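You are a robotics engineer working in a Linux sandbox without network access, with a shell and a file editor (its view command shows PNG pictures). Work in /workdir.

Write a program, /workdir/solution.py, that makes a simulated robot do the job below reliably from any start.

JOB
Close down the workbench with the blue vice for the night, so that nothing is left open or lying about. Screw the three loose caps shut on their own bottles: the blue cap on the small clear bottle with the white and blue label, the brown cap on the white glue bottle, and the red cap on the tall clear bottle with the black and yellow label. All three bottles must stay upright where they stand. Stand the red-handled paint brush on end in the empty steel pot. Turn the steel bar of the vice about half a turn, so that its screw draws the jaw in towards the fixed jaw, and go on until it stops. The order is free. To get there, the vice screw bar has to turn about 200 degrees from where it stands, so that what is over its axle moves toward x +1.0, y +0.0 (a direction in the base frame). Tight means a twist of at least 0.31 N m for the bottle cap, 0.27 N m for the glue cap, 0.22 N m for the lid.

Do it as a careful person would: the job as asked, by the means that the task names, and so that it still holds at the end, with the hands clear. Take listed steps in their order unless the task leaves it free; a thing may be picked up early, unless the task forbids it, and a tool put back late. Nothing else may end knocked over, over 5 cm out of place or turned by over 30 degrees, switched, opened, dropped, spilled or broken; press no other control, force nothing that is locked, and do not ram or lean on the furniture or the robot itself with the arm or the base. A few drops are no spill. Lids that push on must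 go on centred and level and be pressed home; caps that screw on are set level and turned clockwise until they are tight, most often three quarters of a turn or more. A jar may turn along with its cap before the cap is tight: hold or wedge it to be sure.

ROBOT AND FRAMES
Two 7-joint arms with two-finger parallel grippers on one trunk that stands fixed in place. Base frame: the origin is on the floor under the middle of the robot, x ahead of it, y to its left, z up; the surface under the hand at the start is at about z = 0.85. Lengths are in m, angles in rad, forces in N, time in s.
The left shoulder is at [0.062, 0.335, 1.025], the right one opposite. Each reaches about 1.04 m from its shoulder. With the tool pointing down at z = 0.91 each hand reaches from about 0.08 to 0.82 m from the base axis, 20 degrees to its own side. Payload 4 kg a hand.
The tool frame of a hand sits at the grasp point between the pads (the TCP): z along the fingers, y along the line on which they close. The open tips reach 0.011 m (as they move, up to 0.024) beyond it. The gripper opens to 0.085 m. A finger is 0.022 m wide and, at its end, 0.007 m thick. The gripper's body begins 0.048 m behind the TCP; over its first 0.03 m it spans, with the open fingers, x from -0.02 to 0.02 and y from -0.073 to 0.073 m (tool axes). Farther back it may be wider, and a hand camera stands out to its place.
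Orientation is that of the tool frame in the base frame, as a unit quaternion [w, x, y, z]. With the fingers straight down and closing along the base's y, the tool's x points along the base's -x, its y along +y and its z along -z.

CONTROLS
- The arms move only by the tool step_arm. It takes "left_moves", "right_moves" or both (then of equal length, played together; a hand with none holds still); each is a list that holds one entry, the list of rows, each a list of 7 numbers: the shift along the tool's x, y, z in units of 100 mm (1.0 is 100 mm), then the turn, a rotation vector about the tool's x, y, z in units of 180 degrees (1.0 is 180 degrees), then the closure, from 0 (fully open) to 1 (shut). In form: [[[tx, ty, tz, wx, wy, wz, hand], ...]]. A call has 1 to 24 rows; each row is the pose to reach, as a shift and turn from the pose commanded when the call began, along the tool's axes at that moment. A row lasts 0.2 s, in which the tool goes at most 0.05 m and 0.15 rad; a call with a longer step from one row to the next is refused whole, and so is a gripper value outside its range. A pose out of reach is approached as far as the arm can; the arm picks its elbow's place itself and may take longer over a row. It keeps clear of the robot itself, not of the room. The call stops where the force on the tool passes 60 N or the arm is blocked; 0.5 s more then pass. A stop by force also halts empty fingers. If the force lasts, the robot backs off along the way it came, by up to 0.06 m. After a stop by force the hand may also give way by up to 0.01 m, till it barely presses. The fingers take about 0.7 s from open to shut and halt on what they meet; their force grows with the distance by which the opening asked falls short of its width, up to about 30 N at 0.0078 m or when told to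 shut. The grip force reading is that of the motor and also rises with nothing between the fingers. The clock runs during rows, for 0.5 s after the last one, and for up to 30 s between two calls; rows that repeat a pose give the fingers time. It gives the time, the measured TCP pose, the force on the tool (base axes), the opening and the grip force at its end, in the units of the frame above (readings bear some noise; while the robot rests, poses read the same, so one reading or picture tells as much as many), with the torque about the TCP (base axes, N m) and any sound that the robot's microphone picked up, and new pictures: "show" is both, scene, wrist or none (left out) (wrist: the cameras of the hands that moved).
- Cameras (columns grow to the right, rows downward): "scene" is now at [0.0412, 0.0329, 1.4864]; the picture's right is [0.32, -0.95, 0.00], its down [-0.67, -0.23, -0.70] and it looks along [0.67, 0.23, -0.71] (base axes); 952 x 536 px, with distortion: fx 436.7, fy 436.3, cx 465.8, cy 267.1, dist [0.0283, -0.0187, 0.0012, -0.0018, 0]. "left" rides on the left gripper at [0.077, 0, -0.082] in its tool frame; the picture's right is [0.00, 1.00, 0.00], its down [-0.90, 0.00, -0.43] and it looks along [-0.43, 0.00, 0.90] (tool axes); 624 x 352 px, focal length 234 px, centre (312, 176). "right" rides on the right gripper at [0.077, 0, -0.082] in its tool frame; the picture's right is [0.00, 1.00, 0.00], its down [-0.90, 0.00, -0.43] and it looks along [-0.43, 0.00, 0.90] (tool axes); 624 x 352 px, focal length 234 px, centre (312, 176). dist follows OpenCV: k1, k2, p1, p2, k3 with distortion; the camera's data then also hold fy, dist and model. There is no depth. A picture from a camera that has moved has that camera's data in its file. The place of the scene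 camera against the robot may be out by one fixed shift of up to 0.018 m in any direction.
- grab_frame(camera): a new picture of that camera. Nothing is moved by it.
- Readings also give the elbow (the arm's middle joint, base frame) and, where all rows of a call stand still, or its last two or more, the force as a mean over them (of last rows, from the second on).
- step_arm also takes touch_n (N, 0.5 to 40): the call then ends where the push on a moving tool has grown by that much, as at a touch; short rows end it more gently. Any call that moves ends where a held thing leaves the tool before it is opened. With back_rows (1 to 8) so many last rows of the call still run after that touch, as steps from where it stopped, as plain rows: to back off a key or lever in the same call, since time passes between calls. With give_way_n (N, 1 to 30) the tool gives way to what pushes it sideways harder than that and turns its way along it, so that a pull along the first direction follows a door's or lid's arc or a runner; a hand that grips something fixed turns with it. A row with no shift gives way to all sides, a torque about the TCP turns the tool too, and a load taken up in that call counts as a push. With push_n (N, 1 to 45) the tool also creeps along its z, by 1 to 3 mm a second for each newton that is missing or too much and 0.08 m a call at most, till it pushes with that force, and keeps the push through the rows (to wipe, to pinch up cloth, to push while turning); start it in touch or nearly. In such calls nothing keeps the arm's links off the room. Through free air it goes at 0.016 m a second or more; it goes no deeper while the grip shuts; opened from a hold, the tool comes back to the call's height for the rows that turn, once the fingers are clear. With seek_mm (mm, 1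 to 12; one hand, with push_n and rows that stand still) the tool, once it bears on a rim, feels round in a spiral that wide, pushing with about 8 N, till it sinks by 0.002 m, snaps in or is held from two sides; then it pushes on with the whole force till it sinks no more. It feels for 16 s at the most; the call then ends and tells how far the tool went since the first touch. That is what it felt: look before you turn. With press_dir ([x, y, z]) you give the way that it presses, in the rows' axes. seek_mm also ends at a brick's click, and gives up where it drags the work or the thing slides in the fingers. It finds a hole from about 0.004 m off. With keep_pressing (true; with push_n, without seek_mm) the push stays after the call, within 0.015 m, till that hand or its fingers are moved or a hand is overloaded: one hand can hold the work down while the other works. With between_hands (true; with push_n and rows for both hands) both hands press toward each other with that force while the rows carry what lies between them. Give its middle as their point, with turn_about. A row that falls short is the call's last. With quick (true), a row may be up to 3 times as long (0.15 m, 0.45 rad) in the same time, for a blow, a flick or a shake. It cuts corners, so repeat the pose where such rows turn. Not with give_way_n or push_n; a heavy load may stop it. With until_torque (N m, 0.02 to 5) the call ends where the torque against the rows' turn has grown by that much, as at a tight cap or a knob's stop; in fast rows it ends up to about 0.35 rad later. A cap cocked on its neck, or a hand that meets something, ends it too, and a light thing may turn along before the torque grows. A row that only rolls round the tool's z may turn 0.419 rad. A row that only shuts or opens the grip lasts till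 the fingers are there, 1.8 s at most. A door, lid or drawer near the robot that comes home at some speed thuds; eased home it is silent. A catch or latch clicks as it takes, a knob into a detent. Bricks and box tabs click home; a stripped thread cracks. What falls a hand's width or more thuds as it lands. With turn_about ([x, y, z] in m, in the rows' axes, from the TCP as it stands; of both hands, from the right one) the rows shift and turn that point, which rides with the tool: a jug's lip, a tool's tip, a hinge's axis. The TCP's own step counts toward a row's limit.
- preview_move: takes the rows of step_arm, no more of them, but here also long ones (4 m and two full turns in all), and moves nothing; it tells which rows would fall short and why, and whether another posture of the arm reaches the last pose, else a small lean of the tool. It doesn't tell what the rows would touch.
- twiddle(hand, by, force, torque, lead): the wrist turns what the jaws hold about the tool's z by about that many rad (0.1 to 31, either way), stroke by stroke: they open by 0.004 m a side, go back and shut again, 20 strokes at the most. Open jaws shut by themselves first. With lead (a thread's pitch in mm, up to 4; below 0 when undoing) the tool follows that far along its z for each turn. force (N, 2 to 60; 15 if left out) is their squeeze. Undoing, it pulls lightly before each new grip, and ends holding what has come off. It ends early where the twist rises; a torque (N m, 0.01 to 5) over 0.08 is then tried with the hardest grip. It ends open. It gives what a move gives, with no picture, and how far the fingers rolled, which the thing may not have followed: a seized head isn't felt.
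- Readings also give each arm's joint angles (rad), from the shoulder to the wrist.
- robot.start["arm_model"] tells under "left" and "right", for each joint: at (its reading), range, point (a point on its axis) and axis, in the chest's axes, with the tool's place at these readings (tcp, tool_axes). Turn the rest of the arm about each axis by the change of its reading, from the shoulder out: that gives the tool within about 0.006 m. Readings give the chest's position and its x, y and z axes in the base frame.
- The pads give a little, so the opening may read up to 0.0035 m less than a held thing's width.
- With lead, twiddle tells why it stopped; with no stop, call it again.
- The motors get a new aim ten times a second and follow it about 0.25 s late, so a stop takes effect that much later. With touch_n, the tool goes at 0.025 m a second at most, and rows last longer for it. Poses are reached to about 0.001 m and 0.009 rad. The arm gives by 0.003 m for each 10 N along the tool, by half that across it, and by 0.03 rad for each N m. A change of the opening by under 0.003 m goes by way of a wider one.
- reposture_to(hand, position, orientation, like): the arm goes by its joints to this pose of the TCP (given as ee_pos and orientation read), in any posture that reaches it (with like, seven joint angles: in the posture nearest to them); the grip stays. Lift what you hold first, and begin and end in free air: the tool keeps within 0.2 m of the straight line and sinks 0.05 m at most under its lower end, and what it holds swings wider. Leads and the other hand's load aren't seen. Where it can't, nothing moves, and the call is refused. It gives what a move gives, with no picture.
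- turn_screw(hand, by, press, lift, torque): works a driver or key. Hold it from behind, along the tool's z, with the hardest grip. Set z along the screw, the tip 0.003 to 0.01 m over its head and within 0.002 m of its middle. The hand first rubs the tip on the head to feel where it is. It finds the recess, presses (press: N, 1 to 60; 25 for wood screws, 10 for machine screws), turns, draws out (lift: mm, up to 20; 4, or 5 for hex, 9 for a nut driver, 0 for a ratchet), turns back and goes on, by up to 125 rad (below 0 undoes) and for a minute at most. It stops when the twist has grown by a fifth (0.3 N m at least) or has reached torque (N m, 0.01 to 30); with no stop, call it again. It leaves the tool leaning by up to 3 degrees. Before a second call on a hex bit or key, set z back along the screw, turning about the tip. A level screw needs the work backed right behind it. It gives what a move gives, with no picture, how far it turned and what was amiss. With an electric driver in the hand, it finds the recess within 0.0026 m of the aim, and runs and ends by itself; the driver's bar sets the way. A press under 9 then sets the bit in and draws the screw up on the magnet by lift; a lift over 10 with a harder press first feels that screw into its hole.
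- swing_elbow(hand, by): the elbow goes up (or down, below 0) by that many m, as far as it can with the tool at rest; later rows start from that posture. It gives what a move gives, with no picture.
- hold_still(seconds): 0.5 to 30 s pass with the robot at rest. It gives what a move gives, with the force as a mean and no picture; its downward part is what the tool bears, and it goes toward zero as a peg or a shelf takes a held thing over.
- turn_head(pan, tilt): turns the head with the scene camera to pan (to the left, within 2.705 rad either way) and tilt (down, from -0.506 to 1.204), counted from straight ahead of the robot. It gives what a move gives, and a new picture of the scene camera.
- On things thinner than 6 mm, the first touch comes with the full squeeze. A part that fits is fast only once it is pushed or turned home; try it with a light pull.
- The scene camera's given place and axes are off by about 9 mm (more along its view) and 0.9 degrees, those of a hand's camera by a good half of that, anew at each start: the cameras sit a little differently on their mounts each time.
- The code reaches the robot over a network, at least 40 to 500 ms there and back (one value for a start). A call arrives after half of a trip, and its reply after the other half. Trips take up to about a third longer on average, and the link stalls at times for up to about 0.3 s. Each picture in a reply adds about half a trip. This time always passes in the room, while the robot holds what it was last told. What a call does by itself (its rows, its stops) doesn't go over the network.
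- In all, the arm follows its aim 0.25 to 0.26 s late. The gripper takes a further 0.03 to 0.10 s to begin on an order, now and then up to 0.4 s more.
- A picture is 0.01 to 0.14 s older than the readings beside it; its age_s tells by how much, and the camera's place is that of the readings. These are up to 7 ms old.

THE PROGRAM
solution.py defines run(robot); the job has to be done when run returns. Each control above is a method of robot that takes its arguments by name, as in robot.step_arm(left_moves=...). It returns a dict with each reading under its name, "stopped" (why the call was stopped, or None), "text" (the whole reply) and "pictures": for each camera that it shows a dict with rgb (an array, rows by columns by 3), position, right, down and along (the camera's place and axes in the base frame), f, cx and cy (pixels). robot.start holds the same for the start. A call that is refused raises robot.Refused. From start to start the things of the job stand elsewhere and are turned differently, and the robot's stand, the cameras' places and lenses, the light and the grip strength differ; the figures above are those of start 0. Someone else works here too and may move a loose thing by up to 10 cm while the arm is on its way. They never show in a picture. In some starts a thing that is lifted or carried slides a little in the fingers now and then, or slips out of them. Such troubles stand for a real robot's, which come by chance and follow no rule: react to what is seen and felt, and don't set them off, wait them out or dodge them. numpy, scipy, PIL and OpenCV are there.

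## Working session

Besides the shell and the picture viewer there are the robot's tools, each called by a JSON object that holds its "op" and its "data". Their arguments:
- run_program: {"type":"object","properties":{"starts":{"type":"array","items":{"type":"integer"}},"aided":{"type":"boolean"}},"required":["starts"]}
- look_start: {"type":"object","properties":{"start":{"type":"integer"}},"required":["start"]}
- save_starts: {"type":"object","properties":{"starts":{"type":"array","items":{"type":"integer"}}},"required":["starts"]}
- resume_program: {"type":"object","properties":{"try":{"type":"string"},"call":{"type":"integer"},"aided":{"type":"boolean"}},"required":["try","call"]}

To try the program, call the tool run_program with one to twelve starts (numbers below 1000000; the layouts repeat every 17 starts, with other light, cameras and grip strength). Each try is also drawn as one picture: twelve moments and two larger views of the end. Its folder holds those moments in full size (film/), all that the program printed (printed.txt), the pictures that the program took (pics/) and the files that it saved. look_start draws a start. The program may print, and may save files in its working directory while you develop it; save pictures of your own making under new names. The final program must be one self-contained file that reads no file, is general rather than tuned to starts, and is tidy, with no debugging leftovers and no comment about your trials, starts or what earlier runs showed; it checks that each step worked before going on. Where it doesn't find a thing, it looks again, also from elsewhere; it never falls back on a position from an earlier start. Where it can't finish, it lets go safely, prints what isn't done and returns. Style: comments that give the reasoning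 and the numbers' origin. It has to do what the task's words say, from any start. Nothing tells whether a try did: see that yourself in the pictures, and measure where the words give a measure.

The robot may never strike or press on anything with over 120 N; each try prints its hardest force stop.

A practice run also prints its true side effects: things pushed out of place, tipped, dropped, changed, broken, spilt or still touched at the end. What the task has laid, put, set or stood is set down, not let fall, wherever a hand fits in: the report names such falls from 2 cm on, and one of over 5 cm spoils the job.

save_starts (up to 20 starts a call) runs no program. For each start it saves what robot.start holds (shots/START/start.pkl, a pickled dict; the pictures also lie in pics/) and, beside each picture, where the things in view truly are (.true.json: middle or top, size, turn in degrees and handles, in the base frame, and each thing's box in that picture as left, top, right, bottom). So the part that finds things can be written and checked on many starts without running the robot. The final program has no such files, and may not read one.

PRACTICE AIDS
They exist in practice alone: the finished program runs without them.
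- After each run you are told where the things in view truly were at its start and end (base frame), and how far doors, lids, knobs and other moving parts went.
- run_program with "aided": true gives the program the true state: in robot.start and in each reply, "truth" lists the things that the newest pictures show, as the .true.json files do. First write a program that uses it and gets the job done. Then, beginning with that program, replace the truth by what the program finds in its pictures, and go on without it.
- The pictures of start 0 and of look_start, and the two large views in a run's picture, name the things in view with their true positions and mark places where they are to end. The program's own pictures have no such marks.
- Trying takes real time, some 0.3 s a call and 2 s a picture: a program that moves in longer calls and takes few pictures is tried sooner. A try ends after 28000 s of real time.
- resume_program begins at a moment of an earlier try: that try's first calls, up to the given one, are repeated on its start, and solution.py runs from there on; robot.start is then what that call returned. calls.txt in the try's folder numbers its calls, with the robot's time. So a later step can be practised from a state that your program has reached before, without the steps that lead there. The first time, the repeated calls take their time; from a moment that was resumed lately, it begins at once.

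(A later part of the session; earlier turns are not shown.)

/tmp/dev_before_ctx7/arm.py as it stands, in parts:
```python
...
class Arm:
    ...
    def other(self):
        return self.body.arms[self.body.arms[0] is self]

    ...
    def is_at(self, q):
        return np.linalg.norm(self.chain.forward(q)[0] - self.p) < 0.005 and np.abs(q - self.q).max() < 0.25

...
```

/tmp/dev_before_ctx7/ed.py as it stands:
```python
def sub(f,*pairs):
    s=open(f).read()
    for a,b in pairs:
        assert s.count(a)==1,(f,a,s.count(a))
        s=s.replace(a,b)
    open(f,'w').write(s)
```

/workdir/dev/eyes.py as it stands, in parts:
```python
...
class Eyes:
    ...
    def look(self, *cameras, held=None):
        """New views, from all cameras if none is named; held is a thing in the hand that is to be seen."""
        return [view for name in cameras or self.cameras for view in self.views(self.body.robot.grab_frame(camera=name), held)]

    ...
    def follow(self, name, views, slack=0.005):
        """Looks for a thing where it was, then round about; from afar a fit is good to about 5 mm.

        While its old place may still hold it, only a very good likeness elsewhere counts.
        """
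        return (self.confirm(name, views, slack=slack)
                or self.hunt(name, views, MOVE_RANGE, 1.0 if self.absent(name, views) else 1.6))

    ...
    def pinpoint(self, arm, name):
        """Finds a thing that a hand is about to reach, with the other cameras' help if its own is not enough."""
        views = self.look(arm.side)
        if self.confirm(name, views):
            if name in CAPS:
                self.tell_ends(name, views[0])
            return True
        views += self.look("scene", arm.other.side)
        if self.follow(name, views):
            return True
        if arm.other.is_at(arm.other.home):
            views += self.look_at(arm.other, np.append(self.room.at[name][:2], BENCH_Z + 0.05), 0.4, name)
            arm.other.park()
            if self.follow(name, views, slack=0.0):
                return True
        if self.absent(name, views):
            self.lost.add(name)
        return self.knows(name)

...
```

```bash
cd /workdir/dev; python3 - <<'EOF'
from ed import sub
sub('eyes.py',('''        """Finds a thing that a hand is about to reach, with the other cameras' help if its own is not enough."""
        views = self.look(arm.side)
''','''        """Finds a thing that a hand is about to reach, with more cameras' help if the near ones are not enough.

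        One view tells distance poorly, so the other hand joins in from the first if it is waiting close by.
        """
        parked = arm.other.is_at(arm.other.home)
        cameras, near = (arm.side, arm.other.side, "scene"), 1 if parked else 2
        views = self.look(*cameras[:near])
'''),('''        views += self.look("scene", arm.other.side)
        if self.follow(name, views):
            return True
        if arm.other.is_at(arm.other.home):
''','''        views += self.look(*cameras[near:])
        if self.follow(name, views):
            return True
        if parked:
'''))
EOF
cat kin.py room.py arm.py
```

```text
import numpy as np
from scipy.spatial.transform import Rotation

X, Y, Z = np.eye(3)


def turn(vector):
    """Rotation matrix (or a stack of them) of a rotation vector."""
    vector = np.asarray(vector, float)
    flat = Rotation.from_rotvec(vector.reshape(-1, 3)).as_matrix()
    return flat.reshape(vector.shape[:-1] + (3, 3))


def rotvec(matrix):
    flat = Rotation.from_matrix(matrix.reshape(-1, 3, 3)).as_rotvec()
    return flat.reshape(matrix.shape[:-2] + (3,))


def about(axis, angle):
    return turn(np.multiply.outer(angle, axis))


def unit(v):
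    return v / np.maximum(np.linalg.norm(v, axis=-1, keepdims=True), 1e-12)


def wrap(angle):
    return (angle + np.pi) % (2 * np.pi) - np.pi


def attitude(yaw, lean=0.0, roll=0.0):
    """Tool axes: lean 0 points down, lean pi/2 points level along yaw.

    With roll 0 the fingers close along a level line and the camera is on top.
    """
    return about(Z, yaw) @ about(Y, -np.asarray(lean, float)) @ np.diag([1.0, -1, -1]) @ about(Z, roll)


class Chain:
    """Kinematics of one arm, on stacks of joint vectors."""

    def __init__(self, model, chest, chest_axes):
        axes = np.array(chest_axes, float).T
        self.at = np.array(model["at"])
        self.limit = np.array(model["range"])
        self.point = np.array(model["point"]) @ axes.T + chest
        self.axis = unit(np.array(model["axis"]) @ axes.T)
        self.tcp = axes @ model["tcp"] + chest
        self.tool = Rotation.from_matrix(axes @ np.array(model["tool_axes"]).T).as_matrix()
        self.skew = np.array([np.cross(np.eye(3), a) for a in self.axis])
        # With all joints at zero the arm stands straight up and its axes are z, y, z, y, z, y, z.
        _, tool, points, along = self.forward(np.zeros(7))
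        self.sign = np.sign(along[:, 1] + along[:, 2])
        self.upright = tool
        self.shoulder = np.append(points[0, :2], points[1, 2])
        self.upper, self.fore = np.diff(points[[1, 3, 5], 2])
        self.hand = self.forward(np.zeros(7))[0][2] - points[5, 2]

    def forward(self, q):
        """TCP, tool axes, a point on each joint and each joint's axis."""
        d = (np.asarray(q) - self.at)[..., None, None]
        rot = np.broadcast_to(np.eye(3), d.shape[:-3] + (3, 3))
        shift = np.zeros(d.shape[:-3] + (3,))
        points, axes = [], []
        for i, k in enumerate(self.skew):
            points.append(rot @ self.point[i] + shift)
            axes.append(rot @ self.axis[i])
            angle = d[..., i, :, :]
            rot = rot @ (np.eye(3) + np.sin(angle) * k + (1 - np.cos(angle)) * (k @ k))
            shift = points[-1] - rot @ self.point[i]
        return rot @ self.tcp + shift, rot @ self.tool, np.stack(points, -2), np.stack(axes, -2)

    def settle(self, q, p, rot, rounds=5):
        """Newton steps from q to the pose; also tells which poses were met."""
        q = np.array(q, float)
        for k in range(rounds + 1):
            tcp, tool, points, axes = self.forward(q)
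            spin = 0.5 * np.cross(tool, rot, axis=-2).sum(-1)
            error = np.concatenate([p - tcp, 0.3 * spin], -1)
            if k == rounds:
                break
            jac = np.concatenate([np.cross(axes, tcp[..., None, :] - points), 0.3 * axes], -1)
            gram = np.swapaxes(jac, -1, -2) @ jac + 2e-5 * np.eye(6)
            step = (jac @ np.linalg.solve(gram, error[..., None]))[..., 0]
            step /= np.maximum(1, np.abs(step).max(-1, keepdims=True) / 0.3)
            q = np.clip(q + step, self.limit[:, 0] + 0.02, self.limit[:, 1] - 0.02)
        facing = (tool * rot).sum((-1, -2)) > 2
        return q, (np.linalg.norm(error, axis=-1) < 7e-4) & facing

    def inverse(self, p, rot, swivel, flip=False):
        """Joints for a pose, with the elbow swung by swivel from the top.

        The arm is nearly a shoulder ball, an elbow and a wrist ball, which has a closed
        form; Newton steps then make up for the small offsets of the real joints.
        """
        swivel = np.asarray(swivel, float)
        reach = p - self.hand * rot[..., 2] - self.shoulder
        a, b = self.upper, self.fore
        length = np.clip(np.linalg.norm(reach, axis=-1), 0.2, a + b - 5e-4)[..., None]
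        line = unit(reach)
        up = unit(Z - line * line[..., 2:])
        side = up * np.cos(swivel)[..., None] + np.cross(line, up) * np.sin(swivel)[..., None]
        along = (a * a - b * b + length ** 2) / (2 * length)
        elbow = line * along + side * np.sqrt(np.maximum(a * a - along ** 2, 0))
        q1 = np.arctan2(elbow[..., 1], elbow[..., 0])
        q2 = np.arccos(np.clip(elbow[..., 2] / a, -1, 1))
        # An elbow behind the shoulder is reached by leaning back, not by turning round.
        back = np.abs(wrap(q1 - np.arctan2(line[..., 1], line[..., 0]))) > np.pi / 2
        q1, q2 = wrap(q1 + np.pi * back), np.where(back, -q2, q2)
        frame = about(Z, q1) @ about(Y, q2)
        fore = np.einsum("...ji,...j->...i", frame, unit(line * length - elbow))
        q3, q4 = np.arctan2(fore[..., 1], fore[..., 0]), np.arccos(np.clip(fore[..., 2], -1, 1))
        frame = frame @ about(Z, q3) @ about(Y, q4)
        wrist = np.swapaxes(frame, -1, -2) @ rot @ self.upright.T
        q5 = np.arctan2(wrist[..., 1, 2], wrist[..., 0, 2])
        q6 = np.arccos(np.clip(wrist[..., 2, 2], -1, 1))
        q7 = np.arctan2(wrist[..., 2, 1], -wrist[..., 2, 0])
        q5, q6, q7 = wrap(q5 + np.pi * flip), np.where(flip, -q6, q6), wrap(q7 + np.pi * flip)
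        q = np.stack([q1, q2, q3, q4, q5, q6, q7], -1) * self.sign
        return self.settle(np.clip(q, self.limit[:, 0], self.limit[:, 1]), p, rot)
from collections import namedtuple
from copy import copy
from kin import *

# ------------------------------------------------------------------ what the things measure

BENCH_Z = 0.85
FULL_OPEN = 0.085

# Heights count from the bench. ring: height and radius of the coloured ring under the thread.
# holds: heights at which the body is straight. tight: the twist that the job asks for.
Bottle = namedtuple("Bottle", "cap radius shoulder top ring holds tight")
BOTTLES = {
    "tall bottle": Bottle("red cap", 0.038, 0.165, 0.243, (0.218, 0.016), (0.07, 0.10, 0.125, 0.142), 0.22),
    "small bottle": Bottle("blue cap", 0.029, 0.112, 0.148, (0.130, 0.0145), (0.045, 0.06, 0.078), 0.31),
    "glue bottle": Bottle("brown cap", 0.026, 0.098, 0.128, (0.110, 0.014), (0.04, 0.052, 0.066), 0.27),
}
# sink: how far the cap drops over the neck before its thread catches.
Cap = namedtuple("Cap", "radius height sink")
CAPS = {
    "red cap": Cap(0.0175, 0.022, 0.015),
    "blue cap": Cap(0.015, 0.016, 0.010),
    "brown cap": Cap(0.015, 0.016, 0.010),
}
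UPRIGHT, ON_SIDE = about(Y, [0, np.pi / 2])  # a cap's axes; z points to its closed end
END_OVER_END = about(X, np.pi)
POT_RADIUS, POT_HEIGHT = 0.030, 0.080
BRUSH_HALF = 0.077
TALLEST = 0.26  # the tall bottle with its cap, and a little more

# Everything round, as stacked cylinders (radius, top). A neck counts with its cap on.
OUTLINES = {"pot": [(POT_RADIUS, POT_HEIGHT)], "tin": [(0.055, 0.119)], "spray can": [(0.033, 0.202)]}
OUTLINES.update({name: [(cap.radius, cap.height)] for name, cap in CAPS.items()})
OUTLINES.update({name: [(b.radius, b.shoulder), (0.5 * b.radius + 0.011, 0.5 * (b.shoulder + b.ring[0])),
                        (CAPS[b.cap].radius, b.top + 0.007)] for name, b in BOTTLES.items()})

# The vice is bolted to the bench, so it carries the frame of the fixed furniture: the origin lies
# on the bench's level under the middle of the bar, u runs along the bench, v along the screw
# towards the wall. Boxes are (u from, u to, v from, v to, z from, z to).
AXLE_Z, BAR_HALF = 0.046, 0.082
BENCH = (-0.13, 1.5, 0.071, 0.69, -0.85, 0.0)
VICE = [(-0.086, 0.086, 0.070, 0.199, 0.0, 0.016),  # foot
        (-0.078, 0.078, 0.160, 0.186, 0.0, 0.024),  # bolts
        (-0.039, 0.039, 0.072, 0.192, 0.0, 0.078),  # body
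        (-0.039, 0.039, 0.072, 0.135, 0.0, 0.112),
        (-0.072, 0.072, 0.048, 0.104, 0.098, 0.126),  # jaws
        (-0.038, 0.038, 0.016, 0.072, 0.026, 0.085),  # slide
        (-0.038, 0.038, 0.030, 0.072, 0.085, 0.120)]
BAR = (-BAR_HALF, BAR_HALF, -0.016, 0.016, 0.0, 0.085)
SURROUNDINGS = [(-2.0, 2.0, 0.69, 2.0, -1.0, 2.0),  # wall
                (0.165, 2.0, 0.665, 2.0, 0.265, 0.70),  # tool board
                (0.29, 2.0, 0.61, 2.0, 0.42, 0.48),  # its hooks
                (0.1, 2.0, -2.0, -0.40, -1.0, 0.15)]  # the neighbouring bench
MAST = [(-0.04, 0.0, 0.05, 1.40), (0.0, 0.0, 2.0, 0.76)]  # the head's post, the robot's deck
HEAD = np.array([-0.01, 0.0, 1.48, 0.12])


def tip_reach(width):
    """How far the finger tips stand beyond the TCP: they swing on links 57.5 mm long."""
    return np.sqrt(0.0575 ** 2 - (0.037 - (FULL_OPEN - width) / 2) ** 2) - 0.033


FINGER_BALLS = 16


def hand_balls(width, load=()):
    """The hand as balls (x, y, z, radius) in tool axes: fingers, then the rest, then the load."""
    half, tip = width / 2, tip_reach(width)
    knuckle, crank = tip - 0.047, -0.087 + 0.28 * (FULL_OPEN - width)
    finger = [(x, half + 0.004, tip - back, 0.006) for x in (-0.0055, 0.0055) for back in (0.0055, 0.017, 0.029)]
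    finger += [(x, half + 0.009, knuckle, 0.012) for x in (-0.009, 0.009)]
    links = [(x, 0.5 * half + 0.011, 0.5 * knuckle - 0.039, 0.011) for x in (-0.01, 0.01)]
    links += [(0, half + 0.02, knuckle - 0.003, 0.014), (0, 0.06, crank, 0.016),
              (0, 0.5 * half + 0.04, 0.5 * (knuckle + crank), 0.015)]
    body = [(0, 0, -0.083, 0.026)] + [(0, 0, -z, 0.041) for z in (0.112, 0.15, 0.19, 0.23, 0.27)]
    body += [(0.081, y, -0.098, 0.025) for y in (-0.009, 0.009)] + [(0.05, 0, -0.115, 0.015)]
    body += [(0.066, y, -0.148, 0.026) for y in (-0.028, 0, 0.028)] + [(-0.035, y, -0.1, 0.026) for y in (-0.01, 0.01)]
    mirror = np.array([1, -1, 1, 1])
    return np.vstack([finger, finger * mirror, links, links * mirror, body, np.reshape(load, (-1, 4))])


HAND_BALLS = len(hand_balls(0.0))


def carry(balls, p, rot):
    """Balls given in tool axes, at a pose or a stack of poses."""
    centres = p[..., None, :] + balls[:, :3] @ np.swapaxes(rot, -1, -2)
    return np.concatenate([centres, np.broadcast_to(balls[:, 3:], centres.shape[:-1] + (1,))], -1)


def arm_balls(chain, q, hand):
    """The hand's balls, then 7 for wrist and forearm, 9 for elbow and upper arm, 4 for the foot."""
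    p, rot, points, axes = chain.forward(q)
    shoulder, elbow, wrist = points[..., 1, :], points[..., 3, :], points[..., 5, :]
    parts = [(wrist + s * axes[..., 5, :], 0.045) for s in (-0.024, 0.024)]
    parts += [(wrist + t * (elbow - wrist), r) for t, r in
              ((0.17, 0.048), (0.34, 0.046), (0.5, 0.05), (0.66, 0.052), (0.83, 0.055))]
    parts += [(elbow + s * axes[..., 3, :], 0.053) for s in (-0.028, 0.028)]
    parts += [(elbow + t * (shoulder - elbow), 0.055) for t in np.linspace(0.12, 0.88, 7)]
    parts += [(shoulder - drop * Z, 0.065) for drop in (0.0, 0.08, 0.16, 0.24)]
    links = np.stack([np.concatenate([c, np.full(c.shape[:-1] + (1,), r)], -1) for c, r in parts], -2)
    return np.concatenate([carry(hand, p, rot), links], -2).astype(np.float32)


def between(balls, others):
    """Least gap between each set of balls in a stack and one other set."""
    a, b = balls[..., :3], others[:, :3]
    square = (a * a).sum(-1)[..., None] + (b * b).sum(-1) - 2 * a @ b.T
    return ((np.sqrt(np.maximum(square, 0)) - others[:, 3]).min(-1) - balls[..., 3]).min(-1)


def to_box(u, v, z, box):
    parts = [np.maximum(low - c, c - high) for c, low, high in zip((u, v, z), box[::2], box[1::2])]
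    inside = np.minimum(np.maximum(np.maximum(parts[0], parts[1]), parts[2]), 0)
    return np.sqrt(sum(np.maximum(part, 0) ** 2 for part in parts)) + inside


def to_cylinder(x, y, z, cx, cy, radius, top):
    out, up = np.sqrt((x - cx) ** 2 + (y - cy) ** 2) - radius, z - top
    return np.sqrt(np.maximum(out, 0) ** 2 + np.maximum(up, 0) ** 2) + np.minimum(np.maximum(out, up), 0)


class Room:
    """Where the things were last seen, and how near a set of balls comes to them."""

    def __init__(self):
        self.at = {}  # name -> (x, y) of round things, (x, y, yaw) of the vice and the lying brush
        self.lie = dict.fromkeys(CAPS, UPRIGHT)
        self.turned = {}  # bottle with its cap on -> how far that has been turned since it was seated
        self.brush_in_pot = False
        self.unknown = True  # anything may stand anywhere on the bench

    def changed(self, name, place, lie=UPRIGHT):
        """The same room with one thing somewhere else."""
        room = copy(self)
        room.at, room.lie = {**self.at, name: np.asarray(place)}, {**self.lie, name: lie}
        return room

    def stands(self, name):
        return abs(self.lie.get(name, UPRIGHT)[2, 2]) > 0.5

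    def cap_frame(self, name, plain=False):
        """The middle of a loose cap's rim, and its axes; with plain, those of an upright cap in its place."""
        cap, axes = CAPS[name], UPRIGHT if plain else self.lie[name]
        height = cap.height / 2 if plain or self.stands(name) else cap.radius
        return np.append(self.at[name], BENCH_Z + height) - cap.height / 2 * axes[:, 2], axes

    def frame(self, name):
        x, y, yaw = self.at[name]
        return np.array([x, y, BENCH_Z]), about(Z, yaw)

    def local(self, points, name="vice"):
        origin, axes = self.frame(name)
        return np.moveaxis(((points - origin) @ axes).astype(np.float32), -1, 0)

    def inland(self, points):
        """How far points are from the bench's open edges; below zero they are over the floor."""
        u, v, _ = self.local(points)
        return np.minimum(u - BENCH[0], v - BENCH[2])

    def distances(self, centres):
        """Yields each thing's name and its distance from every centre."""
        x, y, z = np.moveaxis(centres.astype(np.float32), -1, 0)
        for cylinder in MAST:
            yield "robot", to_cylinder(x, y, z, *cylinder)
        yield "robot", np.linalg.norm(centres - HEAD[:3].astype(np.float32), axis=-1) - HEAD[3]
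        for name, place in self.at.items():
            outline = OUTLINES.get(name, [])
            if name in CAPS and not self.stands(name):
                outline = [(np.hypot(CAPS[name].radius, CAPS[name].height / 2), 2 * CAPS[name].radius)]
            if name == "pot" and self.brush_in_pot:
                outline = outline + [(0.06, 2 * BRUSH_HALF + 0.005)]  # it may lean any way
            for radius, top in outline:
                yield name, to_cylinder(x, y, z, float(place[0]), float(place[1]), radius, BENCH_Z + top)
        if "brush" in self.at:
            uvz = self.local(centres, "brush")
            yield "brush", to_box(*uvz, (0.0, BRUSH_HALF, -0.018, 0.018, 0, 0.012))
            yield "brush", to_box(*uvz, (-BRUSH_HALF, 0.0, -0.01, 0.01, 0, 0.011))
        if "vice" not in self.at:
            yield "clutter", z - (BENCH_Z + TALLEST)
            return
        uvz = self.local(centres)
        if self.unknown:
            yield "clutter", to_box(*uvz, (*BENCH[:5], TALLEST))
        yield "bench", to_box(*uvz, BENCH)
        yield "bar", to_box(*uvz, BAR)
        for box in VICE + SURROUNDINGS:
            yield "fixed", to_box(*uvz, box)
        # Past the farthest thing of the job the bench holds small things, a cup of liquid among them.
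        last = max(self.local(np.append(place[:2], 0))[0] for place in self.at.values())
        yield "clutter", to_box(*uvz, (max(float(last) + 0.06, 0.6), 2.0, BENCH[2], BENCH[3], 0.0, 0.075))

    def gap(self, balls, touch=(), loaded=0, ignore=()):
        """Least clearance of each set of balls; fingers and load may meet what touch names."""
        radius = balls[..., 3]
        least = np.full(radius.shape, np.inf, np.float32)
        # The rest of the hand comes close to what the fingers hold, but its place there is well known.
        allowance = np.full(radius.shape[-1], 0.006, np.float32)
        allowance[:FINGER_BALLS] = allowance[HAND_BALLS:HAND_BALLS + loaded] = 1.0
        for name, distance in self.distances(balls[..., :3]):
            if name not in ignore:
                np.minimum(least, distance + allowance if name in touch else distance, out=least)
        return (least - radius).min(-1)

    def arm_gap(self, chain, q, hand, touch=(), other=None, ignore=()):
        balls = arm_balls(chain, q, hand)
        gap = self.gap(balls[..., :-4, :], touch, len(hand) - HAND_BALLS, ignore)
        own = np.linalg.norm(balls[..., :len(hand), None, :3] - balls[..., None, -11::2, :3], axis=-1)
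        gap = np.minimum(gap, (own - balls[..., :len(hand), None, 3]).min((-1, -2)) - 0.075)
        # The controller keeps its own distance between the arms, so they get a centimetre more.
        return gap if other is None else np.minimum(gap, between(balls, other) - 0.01)
from plan import *

# ------------------------------------------------------------------ moving the arms

ROW_SHIFT, ROW_TURN = 0.04, 0.13  # a row may take 0.05 m and 0.15 rad; the rest is room for lag
MOST_ROWS = 24


class Trouble(Exception):
    """A step did not work out; the job it belongs to is begun again from a safe state."""


class Arm:
    """One arm: its latest readings, what it holds, and its moves, all given in the base frame."""

    def __init__(self, body, side):
        self.body, self.room, self.side = body, body.room, side
        start = body.robot.start
        self.chain = Chain(start["arm_model"][side], np.array(start["chest position"]), start["chest axes"])
        self.opening = FULL_OPEN  # as asked; width is what the fingers read
        self.holds, self.release = None, FULL_OPEN  # what, and the opening that frees it
        self.load, self.source = (), None  # for a held thing that is loose: balls in tool axes, where and how it was taken
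        self.retreat = []  # poses that lead back out of the present approach
        # At home it is high up in front of its shoulder: out of the head camera's way, its own camera on the bench.
        self.home = np.array([0.15 if side == "left" else -0.3, -0.3, 0, 1.2, 0, 1.5, 0])
        self.parked = arm_balls(self.chain, self.home, hand_balls(FULL_OPEN))
        self.goal, self.shunned = self.home, []  # the posture last aimed for, and those that led to trouble

    def read(self, reply):
        self.p, self.q, quaternion, self.force, self.moment, self.width = (
            np.array(reply[f"{self.side}_{key}"], float)
            for key in ("ee_pos", "joint angles", "orientation", "ft_force", "moment", "grip_width"))
        self.rot = Rotation.from_quat(np.roll(quaternion, -1)).as_matrix()

    @property
    def other(self):
        return self.body.arms[self.body.arms[0] is self]

    @property
    def hand(self):
        return hand_balls(float(np.clip(self.width, 0, FULL_OPEN)), self.load)

    @property
    def balls(self):
        return arm_balls(self.chain, self.q, self.hand)

    def is_at(self, q):
        return np.linalg.norm(self.chain.forward(q)[0] - self.p) < 0.005 and np.abs(q - self.q).max() < 0.25

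    def play(self, poses, opening=None, **options):
        """Runs through poses and tells why it was stopped, if it was.

        Rows count from the commanded pose, which friction keeps up to 2 mm from the true one. Giving
        them as differences from the measured pose keeps that error from adding up.
        """
        self.opening = self.opening if opening is None else opening
        for first in range(0, len(poses), MOST_ROWS):
            rows = [[*self.rot.T @ (p - self.p) * 10, *rotvec(self.rot.T @ rot) / np.pi, 1 - self.opening / FULL_OPEN]
                    for p, rot in poses[first:first + MOST_ROWS]]
            reply = self.body.call("step_arm", **{self.side + "_moves": [np.array(rows).tolist()]}, **options)
            if reply["stopped"]:
                return reply["stopped"]
        return None

    def go(self, *poses, step=ROW_SHIFT, **options):
        """Straight lines from pose to pose."""
        rows, (p0, rot0) = [], (self.p, self.rot)
        for p, rot in poses:
            spin = rotvec(rot @ rot0.T)
            count = int(max(np.linalg.norm(p - p0) / step, np.linalg.norm(spin) / ROW_TURN)) + 1
            rows += [(p0 + (p - p0) * s, turn(spin * s) @ rot0) for s in np.arange(1, count + 1) / count]
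            p0, rot0 = p, rot
        return self.play(rows, **options)

    def shift(self, by, **options):
        return self.go((self.p + by, self.rot), **options)

    def trim(self, p, rot, within=0.0005):
        """Takes out what friction leaves of a move, and insists that the pose was reached."""
        for _ in range(4):
            if np.linalg.norm(p - self.p) < within and np.linalg.norm(rotvec(rot @ self.rot.T)) < 0.012:
                return
            if np.linalg.norm(p - self.p) > 0.012 or self.go((p, rot)):
                break
        if np.linalg.norm(p - self.p) > within + 0.002:
            raise Trouble(f"the {self.side} hand did not get to its place")

    def approach(self, *poses, within=0.0005):
        """Goes in among the things, ready to stop at a touch."""
        if self.go(*poses, touch_n=10):
            raise Trouble(f"the {self.side} hand met something on its way in")
        self.trim(*poses[-1], within)

    def rest(self, rows=2, **options):
        """Stands still; the force is then read as a mean."""
        return self.play([(self.p, self.rot)] * rows, **options)

    def grip(self, opening):
        self.rest(1, opening=float(np.clip(opening, 0, FULL_OPEN)))

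    def let_go(self):
        self.grip(self.release)
        self.holds, self.load = None, ()

    def twist(self, centre):
        """Torque on the hand about the upright line through centre."""
        return self.moment[2] + np.cross(self.p - centre, self.force)[2]

    def back_out(self):
        if self.retreat:
            self.go(*self.retreat)
        self.retreat = []

    def swing(self, goal):
        """One straight joint move. The controller refuses wide arcs, and some long moves with a load: those go in parts."""
        share = 1.0
        for _ in range(30):
            stage = self.q + share * (goal - self.q)
            p, rot = self.chain.forward(stage)[:2]
            quaternion = np.roll(Rotation.from_matrix(rot).as_quat(), 1)
            try:
                reply = self.body.call("reposture_to", hand=self.side, position=p.tolist(),
                                       orientation=quaternion.tolist(), like=stage.tolist())
            except Trouble:
                if np.abs(stage - self.q).max() < 0.12:
                    break
                share /= 2
                continue
            if reply["stopped"]:
                raise Trouble(f"the {self.side} arm was stopped on its way: {reply['stopped']}")
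            if share == 1:
                return
            share = min(4 * share, 1)
        raise Trouble(f"the controller finds no way for the {self.side} arm")

    def travel(self, goal):
        """Takes the arm to a posture, round the things and the other arm."""
        self.back_out()
        self.goal = goal
        if self.is_at(goal):
            return
        way = Way(self.chain, self.room, self.q, goal, self.hand, self.other.balls, len(self.shunned)).find()
        if way is None:
            raise Trouble(f"no free way for the {self.side} arm")
        for q in way:
            self.swing(q)

    def park(self):
        self.travel(self.home)


class Body:
    """The robot with its two arms, which every reply brings up to date."""

    def __init__(self, robot, room):
        self.robot, self.room = robot, room
        self.arms = [Arm(self, "left"), Arm(self, "right")]
        self.note(robot.start)

    def note(self, reply):
        self.reply = reply
        for arm in self.arms:
            arm.read(reply)
        return reply

    def call(self, control, **arguments):
        try:
            return self.note(getattr(self.robot, control)(**arguments))
        except self.robot.Refused as refusal:
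            raise Trouble(f"{control} was refused: {refusal}") from None
```

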